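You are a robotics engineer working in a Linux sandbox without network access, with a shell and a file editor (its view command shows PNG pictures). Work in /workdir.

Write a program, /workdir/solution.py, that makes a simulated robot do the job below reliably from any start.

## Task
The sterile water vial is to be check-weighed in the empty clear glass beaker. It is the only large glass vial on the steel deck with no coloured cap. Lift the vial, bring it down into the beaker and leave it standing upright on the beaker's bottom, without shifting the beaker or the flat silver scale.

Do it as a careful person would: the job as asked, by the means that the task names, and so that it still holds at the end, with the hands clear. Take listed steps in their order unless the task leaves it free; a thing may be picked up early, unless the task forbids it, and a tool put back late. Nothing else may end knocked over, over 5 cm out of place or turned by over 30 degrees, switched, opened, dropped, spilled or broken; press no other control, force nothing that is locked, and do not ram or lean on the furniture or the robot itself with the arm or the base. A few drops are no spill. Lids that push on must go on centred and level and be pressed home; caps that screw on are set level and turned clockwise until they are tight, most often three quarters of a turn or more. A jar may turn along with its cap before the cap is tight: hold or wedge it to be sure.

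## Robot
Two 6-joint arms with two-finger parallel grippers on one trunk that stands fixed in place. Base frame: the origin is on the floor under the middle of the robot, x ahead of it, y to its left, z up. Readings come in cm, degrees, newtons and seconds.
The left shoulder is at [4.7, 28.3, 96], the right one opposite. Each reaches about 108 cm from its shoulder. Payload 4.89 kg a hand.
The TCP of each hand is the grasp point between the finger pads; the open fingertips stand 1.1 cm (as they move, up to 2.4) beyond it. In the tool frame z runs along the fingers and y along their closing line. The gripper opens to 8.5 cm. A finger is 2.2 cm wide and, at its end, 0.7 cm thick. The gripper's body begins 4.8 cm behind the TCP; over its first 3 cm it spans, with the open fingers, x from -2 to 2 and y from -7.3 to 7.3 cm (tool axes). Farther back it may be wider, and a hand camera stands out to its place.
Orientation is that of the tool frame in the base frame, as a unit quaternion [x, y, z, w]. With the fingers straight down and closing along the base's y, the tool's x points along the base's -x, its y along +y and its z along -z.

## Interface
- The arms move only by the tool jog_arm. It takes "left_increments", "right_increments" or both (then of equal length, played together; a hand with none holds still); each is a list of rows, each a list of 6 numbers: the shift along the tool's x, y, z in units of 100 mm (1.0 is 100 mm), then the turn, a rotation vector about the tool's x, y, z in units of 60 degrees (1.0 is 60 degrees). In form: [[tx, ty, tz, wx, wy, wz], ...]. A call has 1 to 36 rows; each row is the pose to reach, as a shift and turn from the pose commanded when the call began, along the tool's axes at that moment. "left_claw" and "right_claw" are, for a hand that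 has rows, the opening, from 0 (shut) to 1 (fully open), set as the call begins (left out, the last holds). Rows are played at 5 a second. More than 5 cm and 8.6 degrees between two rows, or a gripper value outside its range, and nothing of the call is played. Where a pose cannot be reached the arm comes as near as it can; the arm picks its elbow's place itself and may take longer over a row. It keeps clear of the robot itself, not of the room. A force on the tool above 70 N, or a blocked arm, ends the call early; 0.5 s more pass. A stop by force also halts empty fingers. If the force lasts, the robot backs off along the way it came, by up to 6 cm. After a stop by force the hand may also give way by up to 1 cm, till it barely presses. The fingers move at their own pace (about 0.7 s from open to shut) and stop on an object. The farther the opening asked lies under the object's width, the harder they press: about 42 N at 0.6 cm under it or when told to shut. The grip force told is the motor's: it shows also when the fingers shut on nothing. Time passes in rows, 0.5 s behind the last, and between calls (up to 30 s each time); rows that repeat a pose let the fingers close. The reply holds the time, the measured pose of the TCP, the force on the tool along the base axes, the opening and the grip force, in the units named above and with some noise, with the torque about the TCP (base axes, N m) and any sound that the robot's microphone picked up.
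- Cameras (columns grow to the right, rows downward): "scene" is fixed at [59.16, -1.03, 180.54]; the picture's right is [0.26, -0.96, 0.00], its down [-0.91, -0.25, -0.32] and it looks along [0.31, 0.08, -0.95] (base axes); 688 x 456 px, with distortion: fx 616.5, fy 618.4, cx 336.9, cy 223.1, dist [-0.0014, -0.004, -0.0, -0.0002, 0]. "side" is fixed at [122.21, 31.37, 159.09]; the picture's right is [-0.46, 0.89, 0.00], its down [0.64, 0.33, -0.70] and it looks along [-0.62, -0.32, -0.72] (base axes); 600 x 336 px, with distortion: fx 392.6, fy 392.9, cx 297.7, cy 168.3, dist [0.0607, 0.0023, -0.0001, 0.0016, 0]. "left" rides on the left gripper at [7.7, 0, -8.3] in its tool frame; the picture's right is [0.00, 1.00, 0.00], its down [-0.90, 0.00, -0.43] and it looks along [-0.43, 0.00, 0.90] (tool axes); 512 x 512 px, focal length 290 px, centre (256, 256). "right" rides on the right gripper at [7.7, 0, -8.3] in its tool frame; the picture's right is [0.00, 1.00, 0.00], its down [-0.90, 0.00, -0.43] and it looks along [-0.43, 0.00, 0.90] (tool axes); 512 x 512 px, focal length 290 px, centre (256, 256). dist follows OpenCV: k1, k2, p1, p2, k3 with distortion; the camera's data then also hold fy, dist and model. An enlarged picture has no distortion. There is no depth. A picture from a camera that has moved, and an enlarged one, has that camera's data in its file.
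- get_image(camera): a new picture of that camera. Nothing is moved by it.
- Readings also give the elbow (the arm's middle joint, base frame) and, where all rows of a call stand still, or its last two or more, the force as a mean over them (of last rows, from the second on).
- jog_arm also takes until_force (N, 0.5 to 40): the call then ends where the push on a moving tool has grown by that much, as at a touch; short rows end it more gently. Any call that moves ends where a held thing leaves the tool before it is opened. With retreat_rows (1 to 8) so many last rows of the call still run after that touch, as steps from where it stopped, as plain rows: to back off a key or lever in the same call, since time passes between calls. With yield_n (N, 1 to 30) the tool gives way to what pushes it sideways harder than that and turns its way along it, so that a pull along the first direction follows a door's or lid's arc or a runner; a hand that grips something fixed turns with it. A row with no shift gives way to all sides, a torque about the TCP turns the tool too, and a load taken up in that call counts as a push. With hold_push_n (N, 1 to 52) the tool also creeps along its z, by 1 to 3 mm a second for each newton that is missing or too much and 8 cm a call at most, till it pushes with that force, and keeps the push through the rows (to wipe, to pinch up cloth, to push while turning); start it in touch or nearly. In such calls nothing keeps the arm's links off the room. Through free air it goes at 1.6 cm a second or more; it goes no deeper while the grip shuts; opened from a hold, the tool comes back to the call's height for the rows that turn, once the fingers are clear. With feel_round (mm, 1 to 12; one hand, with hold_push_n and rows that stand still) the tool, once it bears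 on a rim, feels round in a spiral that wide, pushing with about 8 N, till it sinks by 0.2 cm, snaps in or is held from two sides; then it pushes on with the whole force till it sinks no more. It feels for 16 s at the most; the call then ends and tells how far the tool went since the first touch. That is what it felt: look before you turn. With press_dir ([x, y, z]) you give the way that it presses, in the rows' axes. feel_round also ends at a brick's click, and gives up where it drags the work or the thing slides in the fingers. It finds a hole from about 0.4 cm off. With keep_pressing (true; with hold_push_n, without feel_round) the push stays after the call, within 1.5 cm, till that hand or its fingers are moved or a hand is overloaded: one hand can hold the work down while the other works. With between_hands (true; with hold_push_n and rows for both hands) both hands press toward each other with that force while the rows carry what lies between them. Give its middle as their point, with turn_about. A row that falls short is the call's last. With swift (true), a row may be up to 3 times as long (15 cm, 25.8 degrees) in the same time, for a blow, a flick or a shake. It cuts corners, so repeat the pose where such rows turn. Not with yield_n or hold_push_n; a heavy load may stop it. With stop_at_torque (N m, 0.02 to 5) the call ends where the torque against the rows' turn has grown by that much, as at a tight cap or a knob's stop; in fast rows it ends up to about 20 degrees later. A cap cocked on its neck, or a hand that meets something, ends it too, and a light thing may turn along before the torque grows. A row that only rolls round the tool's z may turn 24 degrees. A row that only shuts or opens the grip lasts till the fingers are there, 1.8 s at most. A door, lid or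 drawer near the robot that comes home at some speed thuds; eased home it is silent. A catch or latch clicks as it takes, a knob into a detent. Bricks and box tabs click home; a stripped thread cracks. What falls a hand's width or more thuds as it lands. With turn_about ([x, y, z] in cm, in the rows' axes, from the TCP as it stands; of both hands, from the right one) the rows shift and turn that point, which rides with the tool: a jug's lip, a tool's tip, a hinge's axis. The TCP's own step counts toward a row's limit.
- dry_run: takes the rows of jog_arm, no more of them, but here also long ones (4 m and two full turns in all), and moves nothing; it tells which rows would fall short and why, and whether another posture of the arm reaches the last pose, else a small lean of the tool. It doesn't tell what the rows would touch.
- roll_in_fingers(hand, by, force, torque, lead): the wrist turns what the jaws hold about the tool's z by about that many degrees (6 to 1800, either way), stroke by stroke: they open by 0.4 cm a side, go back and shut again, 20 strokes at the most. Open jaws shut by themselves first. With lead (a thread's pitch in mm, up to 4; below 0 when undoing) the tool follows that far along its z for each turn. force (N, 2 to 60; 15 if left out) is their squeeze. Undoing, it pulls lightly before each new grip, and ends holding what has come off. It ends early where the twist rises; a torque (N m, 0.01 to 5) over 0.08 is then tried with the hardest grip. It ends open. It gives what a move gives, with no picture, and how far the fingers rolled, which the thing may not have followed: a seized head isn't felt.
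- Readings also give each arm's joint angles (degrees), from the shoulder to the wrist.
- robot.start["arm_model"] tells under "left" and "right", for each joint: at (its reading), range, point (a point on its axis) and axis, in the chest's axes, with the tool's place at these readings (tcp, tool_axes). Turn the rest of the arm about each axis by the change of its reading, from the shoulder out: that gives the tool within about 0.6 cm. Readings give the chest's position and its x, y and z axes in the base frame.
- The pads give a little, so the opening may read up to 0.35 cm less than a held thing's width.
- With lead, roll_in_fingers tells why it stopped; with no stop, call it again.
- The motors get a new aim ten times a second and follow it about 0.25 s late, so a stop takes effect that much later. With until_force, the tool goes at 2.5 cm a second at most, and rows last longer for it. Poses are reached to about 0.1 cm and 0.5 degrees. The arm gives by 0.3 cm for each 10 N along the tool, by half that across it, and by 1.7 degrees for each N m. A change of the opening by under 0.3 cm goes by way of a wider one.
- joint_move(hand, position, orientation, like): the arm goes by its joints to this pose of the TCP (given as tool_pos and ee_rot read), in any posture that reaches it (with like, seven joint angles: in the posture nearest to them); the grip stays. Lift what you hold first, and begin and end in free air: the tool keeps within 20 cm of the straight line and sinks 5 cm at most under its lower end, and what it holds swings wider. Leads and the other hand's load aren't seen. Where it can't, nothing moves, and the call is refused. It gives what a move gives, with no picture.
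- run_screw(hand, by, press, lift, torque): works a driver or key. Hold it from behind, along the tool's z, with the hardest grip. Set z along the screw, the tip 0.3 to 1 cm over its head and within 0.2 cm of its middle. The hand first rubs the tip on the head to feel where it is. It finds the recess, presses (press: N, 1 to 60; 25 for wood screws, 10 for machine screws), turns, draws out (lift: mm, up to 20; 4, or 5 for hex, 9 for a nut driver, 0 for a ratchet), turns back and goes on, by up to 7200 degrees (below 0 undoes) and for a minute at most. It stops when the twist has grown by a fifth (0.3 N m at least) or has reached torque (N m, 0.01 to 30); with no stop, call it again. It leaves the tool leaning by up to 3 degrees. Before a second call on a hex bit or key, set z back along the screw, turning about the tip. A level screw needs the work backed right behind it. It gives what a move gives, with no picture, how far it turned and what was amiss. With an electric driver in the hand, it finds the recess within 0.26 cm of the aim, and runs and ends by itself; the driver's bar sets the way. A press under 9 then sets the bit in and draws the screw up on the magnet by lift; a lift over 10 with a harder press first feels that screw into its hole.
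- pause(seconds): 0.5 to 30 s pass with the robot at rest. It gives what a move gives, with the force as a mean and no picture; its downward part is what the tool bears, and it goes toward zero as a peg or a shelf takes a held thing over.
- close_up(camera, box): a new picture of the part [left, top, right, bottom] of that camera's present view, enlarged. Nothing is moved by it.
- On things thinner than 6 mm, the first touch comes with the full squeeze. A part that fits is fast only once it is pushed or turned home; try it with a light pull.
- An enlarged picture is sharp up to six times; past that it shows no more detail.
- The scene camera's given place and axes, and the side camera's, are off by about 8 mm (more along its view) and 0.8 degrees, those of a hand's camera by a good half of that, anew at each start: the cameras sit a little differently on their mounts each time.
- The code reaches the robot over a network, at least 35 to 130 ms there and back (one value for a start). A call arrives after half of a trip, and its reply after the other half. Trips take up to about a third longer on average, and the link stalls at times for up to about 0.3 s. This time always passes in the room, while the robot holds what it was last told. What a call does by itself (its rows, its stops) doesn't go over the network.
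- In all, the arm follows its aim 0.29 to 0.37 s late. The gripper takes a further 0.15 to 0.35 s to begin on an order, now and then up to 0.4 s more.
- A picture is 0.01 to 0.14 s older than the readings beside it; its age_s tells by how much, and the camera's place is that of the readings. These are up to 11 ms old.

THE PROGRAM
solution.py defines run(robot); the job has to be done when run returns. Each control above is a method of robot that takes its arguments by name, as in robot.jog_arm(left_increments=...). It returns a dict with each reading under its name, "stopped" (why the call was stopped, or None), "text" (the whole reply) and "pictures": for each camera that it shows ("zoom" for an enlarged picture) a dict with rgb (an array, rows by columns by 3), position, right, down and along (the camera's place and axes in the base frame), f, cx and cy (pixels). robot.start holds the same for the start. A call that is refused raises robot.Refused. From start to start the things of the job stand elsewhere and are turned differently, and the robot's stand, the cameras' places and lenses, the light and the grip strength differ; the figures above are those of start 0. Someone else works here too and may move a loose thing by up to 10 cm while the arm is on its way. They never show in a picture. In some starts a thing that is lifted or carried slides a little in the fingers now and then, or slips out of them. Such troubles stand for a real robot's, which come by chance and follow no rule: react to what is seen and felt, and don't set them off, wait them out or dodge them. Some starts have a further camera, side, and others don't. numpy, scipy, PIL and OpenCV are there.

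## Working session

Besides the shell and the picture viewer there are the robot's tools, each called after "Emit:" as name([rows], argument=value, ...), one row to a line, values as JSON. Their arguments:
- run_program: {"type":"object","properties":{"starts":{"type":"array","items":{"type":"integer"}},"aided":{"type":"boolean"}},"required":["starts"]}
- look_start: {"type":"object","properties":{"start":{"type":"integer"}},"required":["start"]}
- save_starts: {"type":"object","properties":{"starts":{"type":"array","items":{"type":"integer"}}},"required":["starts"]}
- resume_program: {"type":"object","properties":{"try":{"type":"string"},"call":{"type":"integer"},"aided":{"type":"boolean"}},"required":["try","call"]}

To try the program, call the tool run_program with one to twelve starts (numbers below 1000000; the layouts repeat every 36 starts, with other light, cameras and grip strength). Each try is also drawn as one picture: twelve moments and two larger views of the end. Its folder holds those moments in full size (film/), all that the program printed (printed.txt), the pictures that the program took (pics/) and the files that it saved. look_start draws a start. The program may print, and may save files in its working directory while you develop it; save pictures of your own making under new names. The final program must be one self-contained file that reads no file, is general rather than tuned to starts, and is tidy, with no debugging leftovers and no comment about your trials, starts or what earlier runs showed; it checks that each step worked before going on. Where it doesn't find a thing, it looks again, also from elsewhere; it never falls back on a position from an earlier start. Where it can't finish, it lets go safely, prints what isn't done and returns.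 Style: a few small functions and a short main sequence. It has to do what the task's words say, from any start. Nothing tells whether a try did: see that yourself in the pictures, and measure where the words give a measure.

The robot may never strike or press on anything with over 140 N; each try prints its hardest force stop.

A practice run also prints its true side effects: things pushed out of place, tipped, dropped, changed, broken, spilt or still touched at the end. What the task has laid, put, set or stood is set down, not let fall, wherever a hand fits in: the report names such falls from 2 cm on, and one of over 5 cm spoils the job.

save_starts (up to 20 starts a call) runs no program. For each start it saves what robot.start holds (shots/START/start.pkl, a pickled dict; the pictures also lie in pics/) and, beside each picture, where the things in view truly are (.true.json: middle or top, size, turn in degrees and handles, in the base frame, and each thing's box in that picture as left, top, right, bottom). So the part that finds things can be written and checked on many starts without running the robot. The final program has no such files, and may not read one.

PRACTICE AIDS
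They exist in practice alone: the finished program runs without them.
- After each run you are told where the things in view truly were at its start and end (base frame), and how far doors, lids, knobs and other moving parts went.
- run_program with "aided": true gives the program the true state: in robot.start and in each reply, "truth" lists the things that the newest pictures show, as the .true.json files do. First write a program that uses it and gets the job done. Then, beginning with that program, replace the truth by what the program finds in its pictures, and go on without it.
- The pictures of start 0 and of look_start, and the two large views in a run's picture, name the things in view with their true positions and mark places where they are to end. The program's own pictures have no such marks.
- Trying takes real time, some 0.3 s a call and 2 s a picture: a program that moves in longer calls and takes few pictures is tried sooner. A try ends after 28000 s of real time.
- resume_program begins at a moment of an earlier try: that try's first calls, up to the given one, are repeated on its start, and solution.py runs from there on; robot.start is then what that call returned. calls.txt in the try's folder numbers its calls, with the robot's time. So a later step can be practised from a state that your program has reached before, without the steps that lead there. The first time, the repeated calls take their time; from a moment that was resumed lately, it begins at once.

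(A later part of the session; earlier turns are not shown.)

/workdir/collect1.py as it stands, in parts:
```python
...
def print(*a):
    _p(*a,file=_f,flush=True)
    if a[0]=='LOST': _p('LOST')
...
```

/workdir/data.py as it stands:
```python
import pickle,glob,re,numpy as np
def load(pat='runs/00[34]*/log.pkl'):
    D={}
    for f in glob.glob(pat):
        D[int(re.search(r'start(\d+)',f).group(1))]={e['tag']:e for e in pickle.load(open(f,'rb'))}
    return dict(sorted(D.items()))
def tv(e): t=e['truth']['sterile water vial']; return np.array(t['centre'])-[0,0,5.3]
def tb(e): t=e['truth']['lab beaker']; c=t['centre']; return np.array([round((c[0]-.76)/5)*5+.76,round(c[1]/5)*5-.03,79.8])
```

View /workdir/v/a.png

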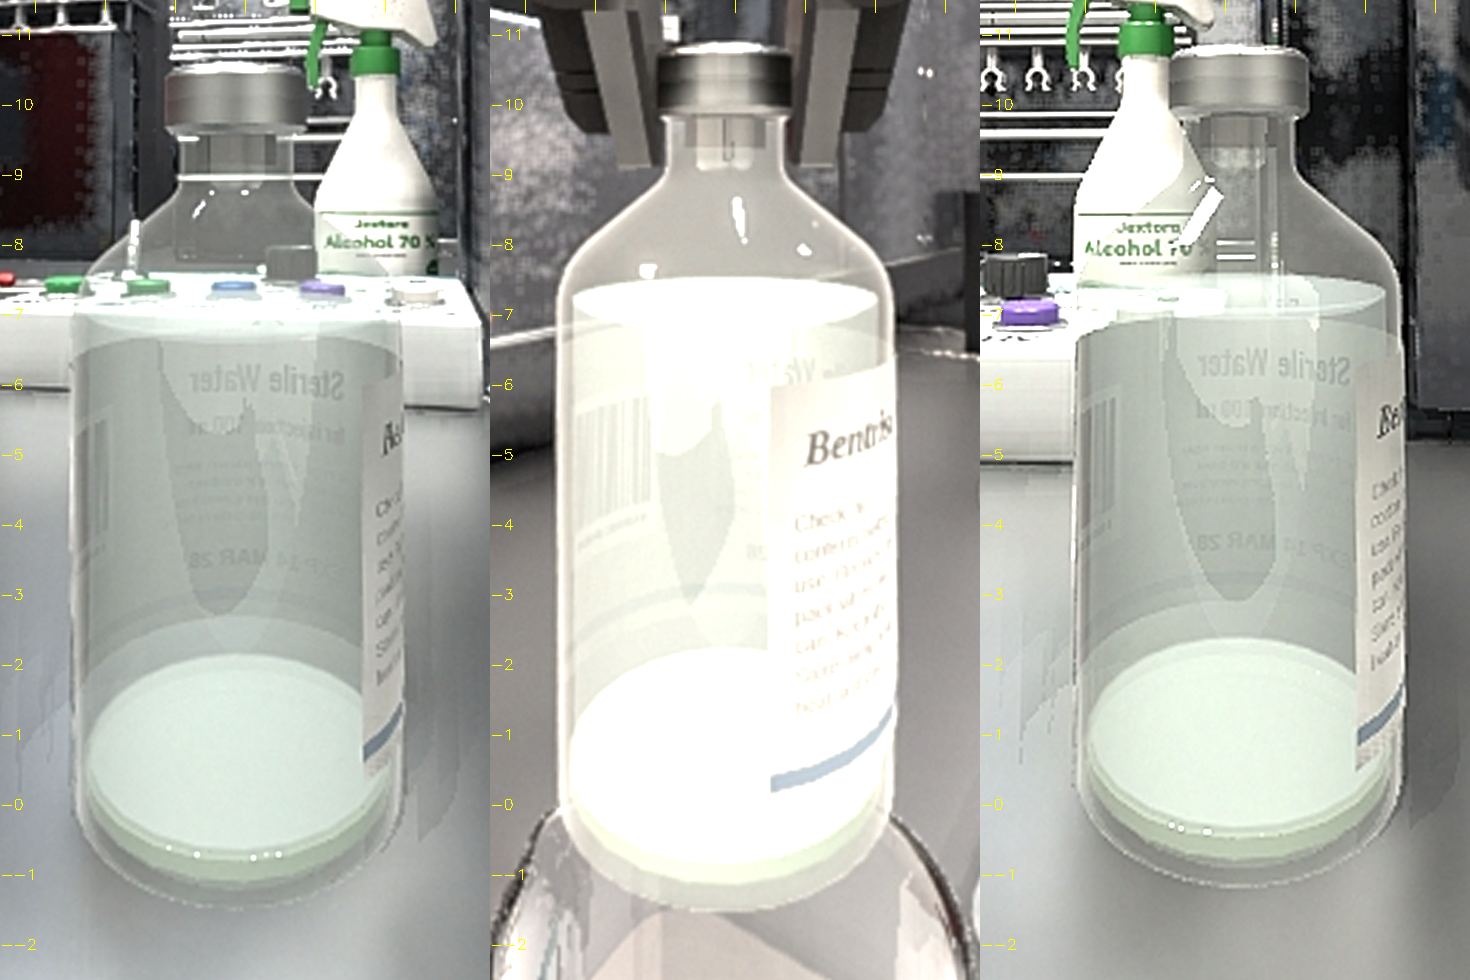

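```bash
cd /workdir; cat > vis.py <<'E'
import cv2, numpy as np
from scipy.optimize import minimize
from scipy.spatial.transform import Rotation as Rot
UP=np.array([0.,0.,1.])
def turned_shape(walls, rings, spacing=0.5):
    rows=[]
    for (r0,z0),(r1,z1) in walls:
        n=max(2,round(np.hypot(r1-r0,z1-z0)/spacing*1.5))
        for k in (np.arange(n)+.5)/n:
            rows+=[(r0+k*(r1-r0),z0+k*(z1-z0),0,side,(r1-r0)/(z1-z0)) for side in(-1,1)]
    for r,z,arc,n in rings:
        rows+=[(r,z,a,0,0) for a in np.radians(arc)*((np.arange(n)+.5)/n-.5)]
    return np.array(rows,np.float32).T
VW=[((2.36,.4),(2.36,7.2)),((2.15,7.8),(1.0,8.85)),((.82,9.1),(.82,9.7)),((1.0,9.8),(1.0,10.6))]
VR=[(1.0,10.65,360,20),(.42,10.7,360,10),(1.0,9.75,150,5),(2.15,7.15,360,24),(2.13,.75,360,16),(2.38,6.4,150,8),(2.38,1.4,150,8),(1.95,.35,140,8),(2.25,.1,140,8)]
BW=[((3.35,.6),(3.35,8.8))]
BR=[(3.45,9.4,360,48),(2.8,.2,360,30),(2.4,.2,360,30),(3.25,.15,140,10)]
VIAL=turned_shape(VW,VR); BEAKER=turned_shape(BW,BR,.7)
class View:
    def __init__(s,pic):
        s.rgb=pic['rgb']; s.f=pic['f']; s.c=np.array([pic['cx'],pic['cy']])
        if 'dist' in pic:
            K=lambda fy: np.array([[s.f,0,s.c[0]],[0,fy,s.c[1]],[0,0,1]])
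            s.rgb=cv2.undistort(s.rgb,K(pic['fy']),np.array(pic['dist'],float),None,K(s.f))
        s.eye=np.array(pic['position'],float); s.axes=np.array([pic['right'],pic['down'],pic['along']])
        s.cache={}
    def pixel(s,P):
        q=(P-s.eye)@s.axes.T
        return s.c-.5+s.f*q[...,:2]/q[...,2:]
    def edges(s,blur,sig=.8,eps=.006,wide=3.):
        if 0 not in s.cache:
            g=np.log(s.rgb.astype(np.float32)+20)
            g=cv2.GaussianBlur(g,(0,0),sig)-cv2.GaussianBlur(g,(0,0),5*sig)
            gx,gy=cv2.Scharr(g,-1,1,0)/32,cv2.Scharr(g,-1,0,1)/32
            e=(gx*gx+gy*gy).mean(2)
            s.cache[0]=np.dstack([(gx*gx-gy*gy).mean(2),(2*gx*gy).mean(2)])/(.5*e+.5*cv2.GaussianBlur(e,(0,0),wide)+eps**2)[...,None]
        if blur not in s.cache: s.cache[blur]=cv2.GaussianBlur(s.cache[0],(0,0),blur)
        return s.cache[blur]
    def outline(s,shape,feet,axis=UP):
        r,z,ang,side,slope=shape
        feet=((np.atleast_2d(feet)-s.eye)@s.axes.T).astype(np.float32); w=(s.axes@axis).astype(np.float32)
        h=-(feet@w)[:,None]; u=-feet-h*w; d=np.linalg.norm(u,axis=1,keepdims=True)+1e-6; u/=d; v=np.cross(w,u)
        cos=np.where(side,(r+slope*(h-z))/d,np.cos(ang)); ok=abs(cos)<=1
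        sin=np.where(side,side*np.sqrt(np.maximum(0,1-cos**2)),np.sin(ang))
        feet,u,v,w=feet.T[...,None],u.T[...,None],v.T[...,None],w[:,None,None]
        out=cos*u+sin*v
        P=feet+r*out+z*w
        T=np.where(side,w+slope*out,cos*v-sin*u)
        ok&=P[2]>1
        xy=P[:2]/np.maximum(P[2],1)
        t=T[:2]-xy*T[2]
        return xy*np.float32(s.f)+(s.c-.5).astype(np.float32)[:,None,None],t,ok
    def each(s,shape,feet,axis=UP,blur=0):
        xy,t,ok=s.outline(shape,feet,axis)
        e=cv2.remap(s.edges(blur),xy[0],xy[1],cv2.INTER_LINEAR)
        return -ok*(e[...,0]*(t[0]**2-t[1]**2)+e[...,1]*2*t[0]*t[1])/(t[0]**2+t[1]**2+1e-9)
    def match(s,shape,feet,axis=UP,blur=0):
        feet=np.atleast_2d(feet)
        return np.concatenate([s.each(shape,feet[i:i+500],axis,blur).mean(1) for i in range(0,len(feet),500)])
    def search(s,shape,centre,reach,axis=UP,count=1,px=1.5):
        step=px*np.linalg.norm(centre-s.eye)/s.f
        reach=np.broadcast_to(reach,2)
        feet=centre+np.mgrid[-reach[0]:reach[0]:step,-reach[1]:reach[1]:step,0:1].reshape(3,-1).T
        sc=s.match(shape,feet,axis,px*.45); out=[]
        for _ in range(count):
            i=sc.argmax(); out.append((float(sc[i]),feet[i])); sc[np.linalg.norm(feet-feet[i],axis=1)<2.5]=-1
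        return out
    def refine(s,shape,foot,axis=UP,depth=0.):
        ray=foot+5*axis-s.eye; dist=np.linalg.norm(ray); ray/=dist
        a=np.cross(ray,s.axes[1]); a/=np.linalg.norm(a); B=np.array([a,np.cross(ray,a),ray*depth*dist/4])*dist/s.f
        g=np.mgrid[-3:4,-3:4,-3:4].reshape(3,-1).T
        for px,blur in((1.5,.7),(.5,.7),(.15,.7)):
            feet=foot+px*g@B; sc=s.match(shape,feet,axis,blur); foot=feet[sc.argmax()]
        return float(sc.max()),foot
    def draw(s,shape,foot,axis=UP,k=2,crop=True):
        im=cv2.resize(s.rgb[:,:,::-1],None,fx=k,fy=k,interpolation=cv2.INTER_CUBIC)
        xy,t,ok=s.outline(shape,foot,axis); e=s.each(shape,foot,axis)[0]
        p=(xy[:,0].T+.5)*k-.5
        for q,o,v in zip(p,ok[0],e):
            if o: cv2.circle(im,tuple(int(round(x)) for x in q),1,(0,255,0) if v>.3 else (0,0,255),-1)
        if crop:
            c=(p.max(0)+p.min(0))/2; r=int(np.ptp(p,axis=0).max()*1.3)
            im=cv2.getRectSubPix(im,(r,r),tuple(float(x) for x in c))
        return im
E
cat > t1.py <<'E'
from data import *; from vis import *; import time
np.set_printoptions(precision=2,suppress=True)
D=load()
for s,L in D.items():
    e=L['start_scene']; V=View(e['pic']); o=[]; t=time.time()
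    for sh,z,tr,zt in((VIAL,78,tv(e),'zoom_v'),(BEAKER,79.8,tb(e),'zoom_b')):
        c=V.search(sh,np.array([90,-5,z]),(25,55),count=6)
        rank=[i for i,(sc,p) in enumerate(c) if np.linalg.norm(p-tr)<4]
        Z=View(L[zt]['pic']); cz=Z.search(sh,tr,5,count=2,px=3); r=Z.refine(sh,cz[0][1],depth=1); r2=Z.refine(sh,cz[1][1],depth=1)
        o+=[rank[:1],np.array([x[0] for x in c[:3]]),'zoom %.2f %.2f'%(r[0],r2[0]),(cz[0][1]-tr)[:2],'|']
    print(s,*o,round(time.time()-t,1))
E
python3 t1.py
```

```text
Traceback (most recent call last):
  File "/workdir/t1.py", line 7, in <module>
    c=V.search(sh,np.array([90,-5,z]),(25,55),count=6)
  File "/workdir/vis.py", line 64, in search
    sc=s.match(shape,feet,axis,px*.45); out=[]
  File "/workdir/vis.py", line 59, in match
    return np.concatenate([s.each(shape,feet[i:i+500],axis,blur).mean(1) for i in range(0,len(feet),500)])
                           ~~~~~~^^^^^^^^^^^^^^^^^^^^^^^^^^^^^^^
  File "/workdir/vis.py", line 56, in each
    return -ok*(e[...,0]*(t[0]**2-t[1]**2)+e[...,1]*2*t[0]*t[1])/(t[0]**2+t[1]**2+1e-9)
           ^^^
TypeError: The numpy boolean negative, the `-` operator, is not supported, use the `~` operator or the logical_not function instead.
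```

```bash
cd /workdir; sed -i 's/return -ok\*(/return ok*-(/' vis.py; python3 t1.py
```

```text
1 [4] [0.66 0.66 0.65] zoom 0.67 0.22 [ 0.02 -0.82] | [0] [0.81 0.43 0.39] zoom 0.80 0.16 [ 0.03 -0.58] | 0.8
2 [3] [0.65 0.61 0.59] zoom 0.66 0.22 [1.43 0.73] | [0] [0.75 0.42 0.41] zoom 0.77 0.24 [1.99 0.4 ] | 1.1
3 [3] [0.7  0.65 0.6 ] zoom 0.71 0.24 [-0.06  1.17] | [0] [0.78 0.45 0.41] zoom 0.67 0.17 [-0.1   0.77] | 1.0
4 [0] [0.69 0.64 0.61] zoom 0.71 0.30 [0.49 1.13] | [0] [0.74 0.46 0.41] zoom 0.71 0.21 [0.39 0.89] | 1.3
5 [0] [0.72 0.55 0.37] zoom 0.76 0.16 [-0.44 -0.2 ] | [0] [0.79 0.46 0.32] zoom 0.67 0.16 [-0.1  -0.59] | 1.3
6 [0] [0.44 0.38 0.31] zoom 0.62 0.17 [-1.38  1.74] | [0] [0.78 0.36 0.32] zoom 0.71 0.30 [-1.42  1.92] | 1.3
7 [3] [0.62 0.6  0.59] zoom 0.59 0.19 [-1.73 -1.6 ] | [0] [0.73 0.41 0.4 ] zoom 0.70 0.18 [-1.51 -2.02] | 1.1
8 [0] [0.59 0.53 0.48] zoom 0.78 0.18 [-3.27 -1.2 ] | [0] [0.68 0.47 0.38] zoom 0.75 0.25 [-3.43 -1.34] | 0.6
9 [3] [0.65 0.59 0.59] zoom 0.72 0.26 [-0.74  1.05] | [0] [0.72 0.39 0.38] zoom 0.67 0.19 [-1.51  0.81] | 1.1
10 [1] [0.63 0.53 0.51] zoom 0.75 0.21 [-0.96  0.44] | [0] [0.76 0.42 0.4 ] zoom 0.67 0.17 [-0.62 -0.03] | 0.9
11 [0] [0.65 0.56 0.55] zoom 0.73 0.30 [-1.51  1.13] | [0] [0.71 0.39 0.34] zoom 0.69 0.23 [-1.5   0.89] | 1.0
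12 [0] [0.61 0.6  0.59] zoom 0.65 0.23 [-1.34 -0.5 ] | [0] [0.71 0.43 0.4 ] zoom 0.76 0.18 [-1.19 -1.05] | 1.0
13 [0] [0.58 0.5  0.47] zoom 0.69 0.28 [-0.1 -0.1] | [0] [0.74 0.38 0.37] zoom 0.68 0.17 [0.51 0.17] | 0.6
14 [0] [0.67 0.56 0.52] zoom 0.72 0.29 [ 1.57 -0.94] | [0] [0.74 0.42 0.37] zoom 0.70 0.18 [ 1.62 -0.91] | 1.0
15 [2] [0.71 0.68 0.67] zoom 0.66 0.30 [0.82 0.16] | [0] [0.81 0.43 0.42] zoom 0.74 0.23 [ 0.72 -0.03] | 1.1
16 [3] [0.65 0.61 0.6 ] zoom 0.79 0.26 [-0.45  0.85] | [0] [0.74 0.47 0.41] zoom 0.70 0.31 [-0.17  0.45] | 0.8
17 [4] [0.63 0.59 0.58] zoom 0.69 0.19 [-0.67 -0.52] | [0] [0.78 0.43 0.41] zoom 0.75 0.25 [-0.86  0.11] | 0.9
18 [0] [0.54 0.48 0.48] zoom 0.59 0.19 [0.78 1.15] | [0] [0.83 0.41 0.33] zoom 0.71 0.20 [0.78 1.39] | 1.3
```

```bash
cd /workdir; cat > t2.py <<'E'
from data import *; from vis import *; import time, copy
import vis
np.set_printoptions(precision=2,suppress=True,linewidth=200)
D=load()
items={}
for s,L in D.items():
    it=[]
    for tag in('b0','b1','b2','v0','v1','v3','h2'):
        if tag not in L: continue
        e=L[tag]; V=View(e['pic'])
        it.append((tag,V,'b' if tag[0]=='b' else 'v',tb(e) if tag[0]=='b' else tv(e)))
    items[s]=it
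def corr(V,P,x):
    R=Rot.from_rotvec(V.axes.T@x[3:]/30)
    return V.eye+R.apply(P-V.eye)+V.axes.T@x[:3],R.apply(UP)
M={'v':[[list(map(list,w)) for w in VW],[list(r) for r in VR]],'b':[[list(map(list,w)) for w in BW],[list(r) for r in BR]]}
X={}
for rnd in range(4):
    SH={'v':turned_shape(*M['v']),'b':turned_shape(*M['b'],.7)}
    for s,it in items.items():
        if s not in X:
            d=[]
            for tag,V,k,P in it:
                sc,p=V.search(SH[k],P,3)[0]; sc,p=V.refine(SH[k],p,depth=1); sc,p=V.refine(SH[k],p,depth=1); d.append(V.axes@(p-P))
            X[s]=np.r_[np.median(d,0),0,0,0]
        for blur in ((2,.7) if rnd==0 else (.7,)):
            f=lambda x:-np.mean([V.match(SH[k],*corr(V,P,x),blur)[0] for tag,V,k,P in it])+.01*x@x
            X[s]=minimize(f,X[s],method='Nelder-Mead',options=dict(initial_simplex=X[s]+np.vstack([np.zeros(6),.08*np.eye(6)]),maxfev=400)).x
    A=np.array(list(X.values())); print('mean',A.mean(0),'sd',A.std(0))
    for k in 'vb':
        obs=[(V,)+corr(V,P,X[s]) for s,it in items.items() for tag,V,kk,P in it if kk==k]
        g=np.arange(-.12,.121,.03)
        for r in M[k][1]:
            sc={(a,b):np.mean([V.match(turned_shape([],[(r[0]+a,r[1]+b,r[2],24)]),P,ax,.5)[0] for V,P,ax in obs[rnd%2::2] ]) for a in g for b in g}
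            (a,b)=max(sc,key=sc.get); r[0]=round(r[0]+a,2); r[1]=round(r[1]+b,2)
            if rnd>1: print(k,np.array(r),round(sc[a,b],2))
        for w in M[k][0]:
            sc={a:np.mean([V.match(turned_shape([np.array(w)+[a,0]],[],.2),P,ax,.5)[0] for V,P,ax in obs]) for a in g/3}
            a=max(sc,key=sc.get); w[0][0]+=a; w[1][0]+=a
            if rnd>1: print(k,np.ravel(w),round(sc[a],2))
pickle.dump((M,X),open('calib.pkl','wb'))
E
time python3 t2.py
```

```text
mean [-0.12 -0.07 -0.25 -0.25  0.11  0.02] sd [0.3  0.21 0.51 0.24 0.19 0.23]
mean [-0.11 -0.06 -0.24 -0.2   0.09  0.01] sd [0.3  0.2  0.54 0.19 0.18 0.16]
mean [-0.11  0.01 -0.2  -0.09  0.1   0.01] sd [0.31 0.21 0.53 0.19 0.16 0.13]
v [  0.85  10.74 360.    20.  ] 0.56
v [  0.39  10.76 360.    10.  ] 0.63
v [  1.03   9.84 150.     5.  ] 0.6
v [  2.18   7.15 360.    24.  ] 0.79
v [  2.25   0.72 360.    16.  ] 0.5
v [  2.38   6.4  150.     8.  ] 0.59
v [  2.38   1.55 150.     8.  ] 0.62
v [  2.04   0.23 140.     8.  ] 0.78
v [  2.34   0.16 140.     8.  ] 0.73
v [2.42 0.4  2.42 7.2 ] 0.86
v [2.1  7.8  0.95 8.85] 0.67
v [0.85 9.1  0.85 9.7 ] 0.44
v [ 1.05  9.8   1.05 10.6 ] 0.62
b [  3.48   9.43 360.    48.  ] 0.75
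b [  2.62   0.05 360.    30.  ] 1.02
b [  2.19   0.08 360.    30.  ] 1.08
b [  3.16   0.21 140.    10.  ] 0.61
b [3.41 0.6  3.41 8.8 ] 0.96
mean [-0.11 -0.   -0.18 -0.09  0.1  -0.01] sd [0.32 0.2  0.53 0.19 0.14 0.14]
v [  0.73  10.74 360.    20.  ] 0.66
v [  0.27  10.79 360.    10.  ] 0.77
v [  0.91   9.75 150.     5.  ] 0.62
v [  2.18   7.15 360.    24.  ] 0.82
v [  2.25   0.69 360.    16.  ] 0.5
v [  2.32   6.34 150.     8.  ] 0.49
v [  2.47   1.61 150.     8.  ] 0.67
v [  2.01   0.17 140.     8.  ] 0.66
v [  2.4    0.22 140.     8.  ] 0.77
v [2.43 0.4  2.43 7.2 ] 0.87
v [2.12 7.8  0.97 8.85] 0.67
v [0.85 9.1  0.85 9.7 ] 0.47
v [ 1.05  9.8   1.05 10.6 ] 0.6
b [  3.48   9.43 360.    48.  ] 0.75
b [  2.62   0.08 360.    30.  ] 1.06
b [  2.19   0.08 360.    30.  ] 1.07
b [  3.13   0.15 140.    10.  ] 0.64
b [3.41 0.6  3.41 8.8 ] 0.96
real	0m39.935s
user	0m38.378s
sys	0m1.677s
```

```bash
cd /workdir; cat > t3.py <<'E'
from data import *; from vis import *
D=load(); M,X=pickle.load(open('calib.pkl','rb'))
def corr(V,P,x):
    R=Rot.from_rotvec(V.axes.T@x[3:]/30)
    return V.eye+R.apply(P-V.eye)+V.axes.T@x[:3],R.apply(UP)
SH={'v':turned_shape(*M['v']),'b':turned_shape(*M['b'],.7)}
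obs={'v':[],'b':[],'zv':[],'zb':[]}
for s,L in D.items():
    for tag in('b0','b1','b2','v0','v1','v3','h2'):
        if tag in L:
            e=L[tag]; V=View(e['pic']); k='b' if tag[0]=='b' else 'v'
            obs[k].append((V,)+corr(V,tb(e) if k=='b' else tv(e),X[s]))
    for k,t in(('v',tv),('b',tb)):
        e=L['zoom_'+k]; V=View(e['pic']); p=V.search(SH[k],t(e),5,px=3)[0][1]; p=V.refine(SH[k],p)[1]; obs['z'+k].append((V,p,UP))
ims=[]
for k,angs in(('v',(-70,70)),('v',(110,250)),('zv',(-165,165)),('b',(-70,70)),('b',(110,250))):
    r,z=np.meshgrid(np.arange(0,2.8 if 'v' in k else 3.8,.025),np.arange(11.2,-.5,-.025)); acc=0
    for V,P,ax in obs[k]:
        for a in np.radians(np.linspace(*angs,8)):
            for_=np.array([r.ravel(),z.ravel(),r.ravel()*0+a,r.ravel()*0,r.ravel()*0],'f4')
            acc=acc+np.concatenate([V.each(c,P,ax,0)[0] for c in np.array_split(for_,4,1)]).reshape(r.shape)
    acc/=len(obs[k])*8
    im=cv2.applyColorMap(np.clip(acc*240,0,255).astype('u1'),cv2.COLORMAP_TURBO); im=cv2.resize(im,None,fx=2,fy=2)
    for zz in range(12):
        cv2.putText(im,str(zz),(2,int((11.2-zz)*80)),0,.4,(255,255,255))
        for rr in np.arange(0,4,.5):
            for q in(0,.5): cv2.circle(im,(int(rr*80),int((11.2-zz-q)*80)),1,(255,255,255),-1)
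    ims.append(im)
cv2.imwrite('v/a.png',np.hstack(ims))
E
time python3 t3.py
```

```text
real	0m11.490s
user	0m10.283s
sys	0m1.050s
```

View /workdir/v/a.png

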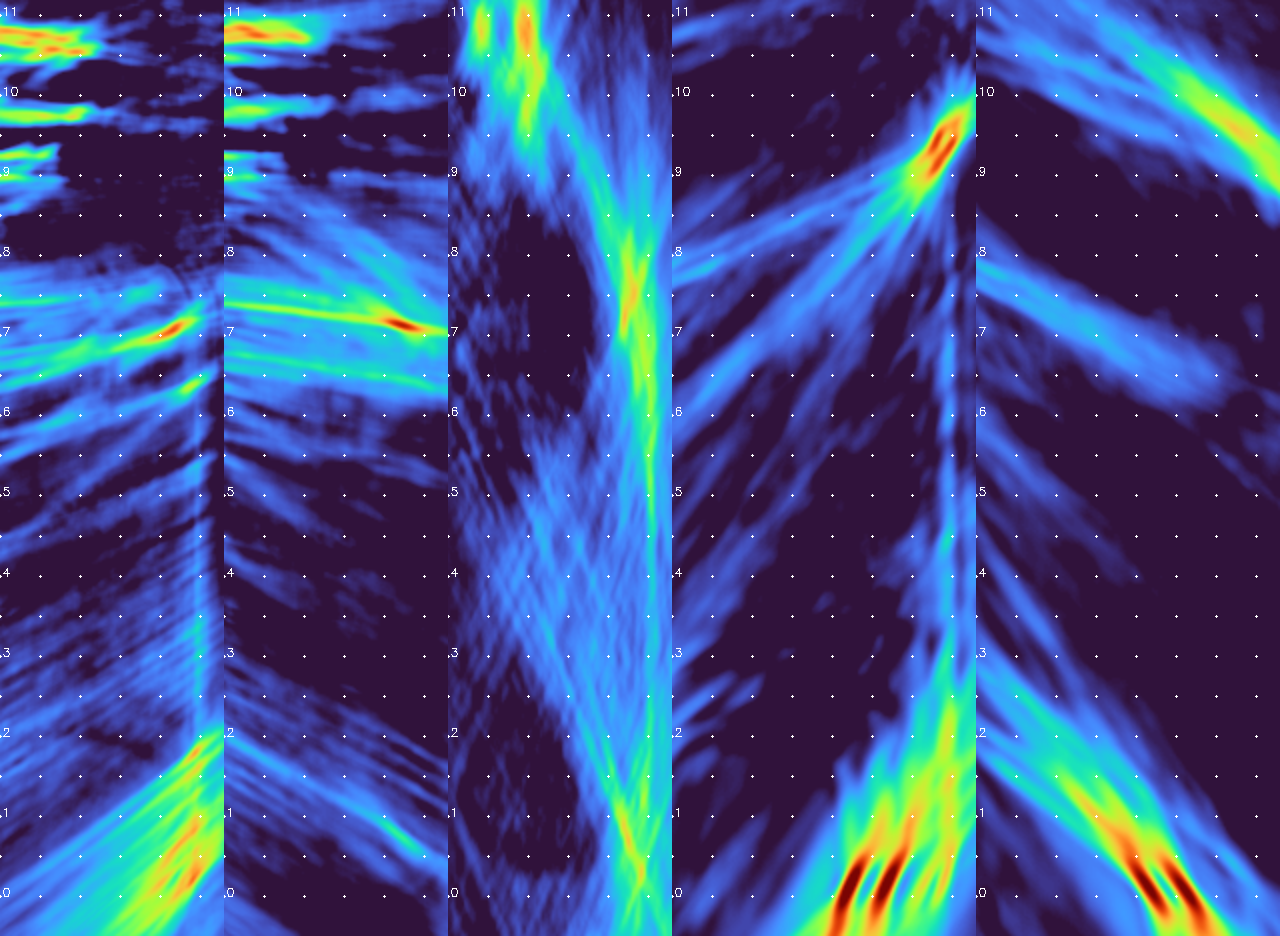

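```bash
cd /workdir; python3 - <<'E'
s=open('vis.py').read()
a=s.index('VW=['); b=s.index('VIAL=')
s=s[:a]+'''VW=[((2.42,.4),(2.42,7.2)),((2.12,7.8),(.97,8.85)),((.85,9.1),(.85,9.7)),((1.04,9.8),(1.04,10.6))]
VR=[(.97,10.68,360,20),(.42,10.72,360,10),(1.0,9.78,150,5),(2.2,7.13,360,24),(2.2,.7,360,16),(2.42,6.42,150,8),(2.42,1.56,150,8),(2.1,.3,140,8),(2.38,.2,140,8)]
BW=[((3.41,.6),(3.41,8.8))]
BR=[(3.47,9.42,360,48),(2.62,.08,360,30),(2.19,.08,360,30),(3.2,.2,140,10)]
'''+s[b:]
open('vis.py','w').write(s)
E
cat > t4.py <<'E'
from data import *; from vis import *
np.set_printoptions(precision=2,suppress=True,linewidth=200)
D=load(); M,X=pickle.load(open('calib.pkl','rb'))
def corr(V,P,x):
    R=Rot.from_rotvec(V.axes.T@x[3:]/30)
    return V.eye+R.apply(P-V.eye)+V.axes.T@x[:3],R.apply(UP)
res={}
for s,L in D.items():
    A=[];y=[]
    for tag,k in [(t,'b') for t in('b0','b1','b2','h1','h2','h3','end1')]+[(t,'v') for t in('v0','v1','v3','h0','h1','h2','h3','end0','end1')]:
        if tag not in L or (s==18 and tag=='h0'): continue
        e=L[tag]; V=View(e['pic']); sh=BEAKER if k=='b' else VIAL
        T=tb(e) if k=='b' else tv(e); P,_=corr(V,T,X[s])
        c=V.search(sh,T if tag[0]=='b' else P,10,count=2,px=2); sc,p=V.refine(sh,c[0][1],depth=1); sc,p=V.refine(sh,p,depth=1); s2,p2=V.refine(sh,c[1][1],depth=.3)
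        res.setdefault((tag,k),[]).append(np.r_[sc,c[0][0],c[1][0],p-P])
        if tag[0]=='b': A.append(np.c_[np.eye(3),V.axes.T]); y.append(p)
    A=np.vstack(A+[np.c_[np.zeros((3,3)),.1*np.eye(3)]]); x=np.linalg.lstsq(A,np.r_[np.ravel(y),0,0,0],rcond=None)[0]
    print(s,x[:3]-tb(L['b0']),x[3:],X[s][:3])
for k,v in res.items():
    v=np.array(v); print(k,'score min %.2f mean %.2f coarse min %.2f second max %.2f'%(v[:,0].min(),v[:,0].mean(),v[:,1].min(),v[:,2].max()),'err med',np.median(v[:,3:],0),'max',abs(v[:,3:]).max(0))
E
time python3 t4.py
```

```text
1 [ 0.06  0.07 -0.  ] [-0.77  0.   -0.37] [-0.81 -0.   -0.36]
2 [-0.   -0.06 -0.21] [0.19 0.13 0.56] [ 0.05 -0.15  0.56]
3 [ 0.06 -0.14 -0.12] [0.28 0.33 0.53] [-0.06 -0.05  0.56]
4 [0.01 0.03 0.01] [-0.55 -0.56 -0.28] [-0.46 -0.46 -0.26]
5 [-0.03 -0.02  0.01] [ 0.15  0.04 -0.9 ] [ 0.08  0.12 -0.94]
6 [ 0.05 -0.15  0.15] [-0.17  0.04 -0.53] [-0.42  0.09 -0.74]
7 [ 0.01 -0.19 -0.09] [ 0.31  0.25 -0.16] [-0.16  0.24 -0.26]
8 [-0.11  0.11 -0.2 ] [0.19 0.09 0.49] [ 0.3  -0.08  0.32]
9 [-0.05 -0.02  0.21] [-0.45 -0.33 -0.32] [-0.33 -0.02 -0.42]
10 [ 0.04 -0.03 -0.06] [0.08 0.37 0.65] [-0.09  0.    0.58]
11 [ 0.07  0.03 -0.05] [ 0.61 -0.14 -0.51] [ 0.62 -0.37 -0.53]
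12 [-0.   -0.09 -0.25] [0.39 0.34 0.26] [-0.01  0.17  0.24]
13 [ 0.03 -0.18  0.05] [ 0.43 -0.03 -0.08] [ 0.15 -0.15 -0.29]
14 [ 0.08 -0.16  0.03] [ 0.26  0.21 -0.67] [ 0.01  0.25 -0.67]
15 [ 0.24 -0.07  0.13] [-0.03  0.04  0.13] [-0.3  -0.13 -0.02]
16 [ 0.13 -0.18 -0.09] [-0.08  0.4  -0.55] [-0.39  0.24 -0.43]
17 [ 0.04 -0.11 -0.01] [-0.05  0.14  0.54] [-0.22  0.3   0.6 ]
18 [ 0.14 -0.04  0.08] [ 0.08 -0.05 -1.07] [ 0.09 -0.09 -1.12]
('b0', 'b') score min 0.90 mean 0.94 coarse min 0.67 second max 0.22 err med [ 0.04  0.02 -0.07] max [0.13 0.08 0.22]
('b1', 'b') score min 0.76 mean 0.84 coarse min 0.62 second max 0.28 err med [ 0.01  0.01 -0.05] max [0.09 0.09 0.32]
('b2', 'b') score min 0.81 mean 0.88 coarse min 0.65 second max 0.23 err med [ 0.01 -0.04  0.05] max [0.1  0.22 0.23]
('h1', 'b') score min 0.29 mean 0.44 coarse min 0.27 second max 0.30 err med [0.01 0.06 0.01] max [9.63 5.76 0.49]
('h2', 'b') score min 0.17 mean 0.25 coarse min 0.14 second max 0.22 err med [4.49 2.82 0.66] max [11.71  3.83  2.57]
('h3', 'b') score min 0.31 mean 0.39 coarse min 0.23 second max 0.33 err med [0.05 0.09 0.08] max [9.17 7.08 1.72]
('end1', 'b') score min 0.54 mean 0.60 coarse min 0.45 second max 0.24 err med [-0.25 -0.17  0.13] max [0.43 0.26 0.34]
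('v0', 'v') score min 0.62 mean 0.70 coarse min 0.56 second max 0.28 err med [-0.07 -0.05  0.04] max [0.52 0.18 0.4 ]
('v1', 'v') score min 0.52 mean 0.64 coarse min 0.45 second max 0.38 err med [-0.1  -0.05  0.05] max [0.41 0.11 0.1 ]
('v3', 'v') score min 0.50 mean 0.57 coarse min 0.46 second max 0.25 err med [-0.02  0.    0.04] max [0.22 0.09 0.11]
('h0', 'v') score min 0.54 mean 0.60 coarse min 0.47 second max 0.31 err med [-0.03  0.01  0.  ] max [0.14 0.11 0.1 ]
('h1', 'v') score min 0.65 mean 0.68 coarse min 0.51 second max 0.33 err med [-0.07 -0.02  0.  ] max [0.2  0.11 0.09]
('h2', 'v') score min 0.67 mean 0.73 coarse min 0.51 second max 0.31 err med [-0.05 -0.02 -0.  ] max [0.23 0.13 0.11]
('h3', 'v') score min 0.56 mean 0.62 coarse min 0.44 second max 0.30 err med [-0.08 -0.03 -0.01] max [0.3  0.17 0.09]
('end0', 'v') score min 0.52 mean 0.58 coarse min 0.45 second max 0.34 err med [-0.2  -0.14  0.13] max [0.37 0.25 0.2 ]
('end1', 'v') score min 0.44 mean 0.51 coarse min 0.39 second max 0.27 err med [-0.27 -0.22  0.18] max [1.3  0.82 0.78]
real	0m57.874s
user	0m55.909s
sys	0m1.470s
```

```bash
cd /workdir; head -7 runs/004_start9/trace.txt | grep ^go | cut -c1-500; cat > t5.py <<'E'
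from data import *; from vis import *
np.set_printoptions(precision=2,suppress=True,linewidth=200)
D=load(); M,X=pickle.load(open('calib.pkl','rb'))
RIM=turned_shape([],[(3.47,9.42,280,48)])
for s,L in D.items():
    e=L['start_scene']; V=View(e['pic']); o=[]
    for sc,p in V.search(VIAL,np.array([90,-5,78]),(25,55),count=5):
        c=cv2.getRectSubPix(V.rgb,(5,5),tuple(V.pixel(p+[0,0,10.7]))).reshape(-1,3).mean(0)
        o.append(('*' if np.linalg.norm(p-tv(e))<4 else '')+'%.2f/%.2f'%(sc,np.ptp(c)/c.max()))
    for tag in('h0','h1','h2'):
        if s==18: break
        e=L[tag]; V=View(e['pic']); V.eye-=V.axes.T@X[s][:3]; y=Rot.from_quat(e['rot']).apply([0,1,0]); r=[]
        for a in np.arange(-9,9.1,1.5):
            ax=Rot.from_rotvec(y*a,degrees=True).apply(UP); sc,p=V.refine(VIAL,tv(e)+5*UP-5*ax,ax,depth=1); r.append((sc,a))
        o.append('%.1f(%.2f)'%(max(r)[1],max(r)[0]-r[6][0]))
    if s!=18: o.append('rim %.2f off %.2f'%(V.search(RIM,tb(e),.4,px=1)[0][0],max(V.search(RIM,tb(e)+d,.4,px=1)[0][0] for d in([1.2,0,0],[0,1.2,0],[-1.2,0,0],[0,-1.2,0]))))
    print(s,*o)
E
python3 t5.py
```

```text
go [90.74 14.34 99.13] -> [[89.1, 12.69, 99.5], [0.9, -0.2, 0.2], 8.54, 0.0] None 4.5 []
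1 0.70/0.34 0.69/0.43 0.64/0.53 0.64/0.01 *0.49/0.12 0.0(0.00) -1.5(0.02) 0.0(0.00) rim 0.41 off 0.14
2 0.67/0.41 0.64/0.53 0.60/0.53 *0.45/0.04 0.40/0.02 -1.5(0.01) -1.5(0.04) -1.5(0.03) rim 0.52 off 0.15
3 0.72/0.40 0.69/0.52 0.63/0.48 *0.50/0.05 0.48/0.06 -1.5(0.04) -1.5(0.04) -1.5(0.05) rim 0.56 off 0.15
4 *0.73/0.06 0.66/0.44 0.63/0.52 0.61/0.56 0.37/0.05 -1.5(0.01) 0.0(0.00) 0.0(0.00) rim 0.33 off 0.19
5 *0.72/0.09 0.52/0.07 0.39/0.10 0.27/0.55 0.25/0.00 -1.5(0.02) -1.5(0.01) -1.5(0.01) rim 0.32 off 0.25
6 *0.45/0.14 0.36/0.13 0.29/0.09 0.26/0.09 0.24/0.57 -1.5(0.03) 0.0(0.00) -1.5(0.04) rim 0.32 off 0.13
7 0.62/0.51 0.61/0.39 0.59/0.56 *0.45/0.02 0.42/0.13 -1.5(0.00) -1.5(0.02) -1.5(0.02) rim 0.40 off 0.18
8 *0.63/0.02 0.54/0.37 0.48/0.45 0.46/0.57 0.40/0.03 0.0(0.00) -1.5(0.02) -1.5(0.01) rim 0.47 off 0.26
9 0.68/0.35 0.62/0.47 0.60/0.59 *0.53/0.13 0.42/0.24 -1.5(0.01) 0.0(0.00) 0.0(0.00) rim 0.41 off 0.20
10 0.62/0.52 *0.54/0.07 0.51/0.29 0.45/0.39 0.41/0.06 -1.5(0.02) -1.5(0.04) -1.5(0.05) rim 0.52 off 0.17
11 *0.66/0.03 0.57/0.54 0.57/0.39 0.53/0.57 0.32/0.07 -1.5(0.03) -1.5(0.07) -1.5(0.04) rim 0.35 off 0.18
12 0.62/0.57 *0.62/0.04 0.61/0.50 0.56/0.41 0.37/0.05 -1.5(0.00) -1.5(0.01) -1.5(0.03) rim 0.55 off 0.20
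13 *0.59/0.09 0.52/0.55 0.48/0.39 0.46/0.59 0.35/0.00 -1.5(0.03) -1.5(0.03) -1.5(0.03) rim 0.40 off 0.12
14 *0.71/0.03 0.59/0.44 0.54/0.55 0.54/0.55 0.37/0.05 0.0(0.00) -1.5(0.00) 0.0(0.00) rim 0.39 off 0.11
15 0.73/0.41 0.71/0.52 *0.70/0.05 0.64/0.51 0.43/0.05 -1.5(0.03) -1.5(0.06) -1.5(0.06) rim 0.39 off 0.15
16 0.67/0.39 0.62/0.50 0.57/0.48 *0.57/0.05 0.48/0.40 -1.5(0.01) -1.5(0.01) -1.5(0.02) rim 0.42 off 0.16
17 0.64/0.40 0.61/0.50 0.60/0.51 0.43/0.04 0.42/0.14 0.0(0.00) 0.0(0.00) -1.5(0.02) rim 0.57 off 0.20
18 *0.56/0.03 0.49/0.03 0.49/0.02 0.33/0.08 0.26/0.08
```

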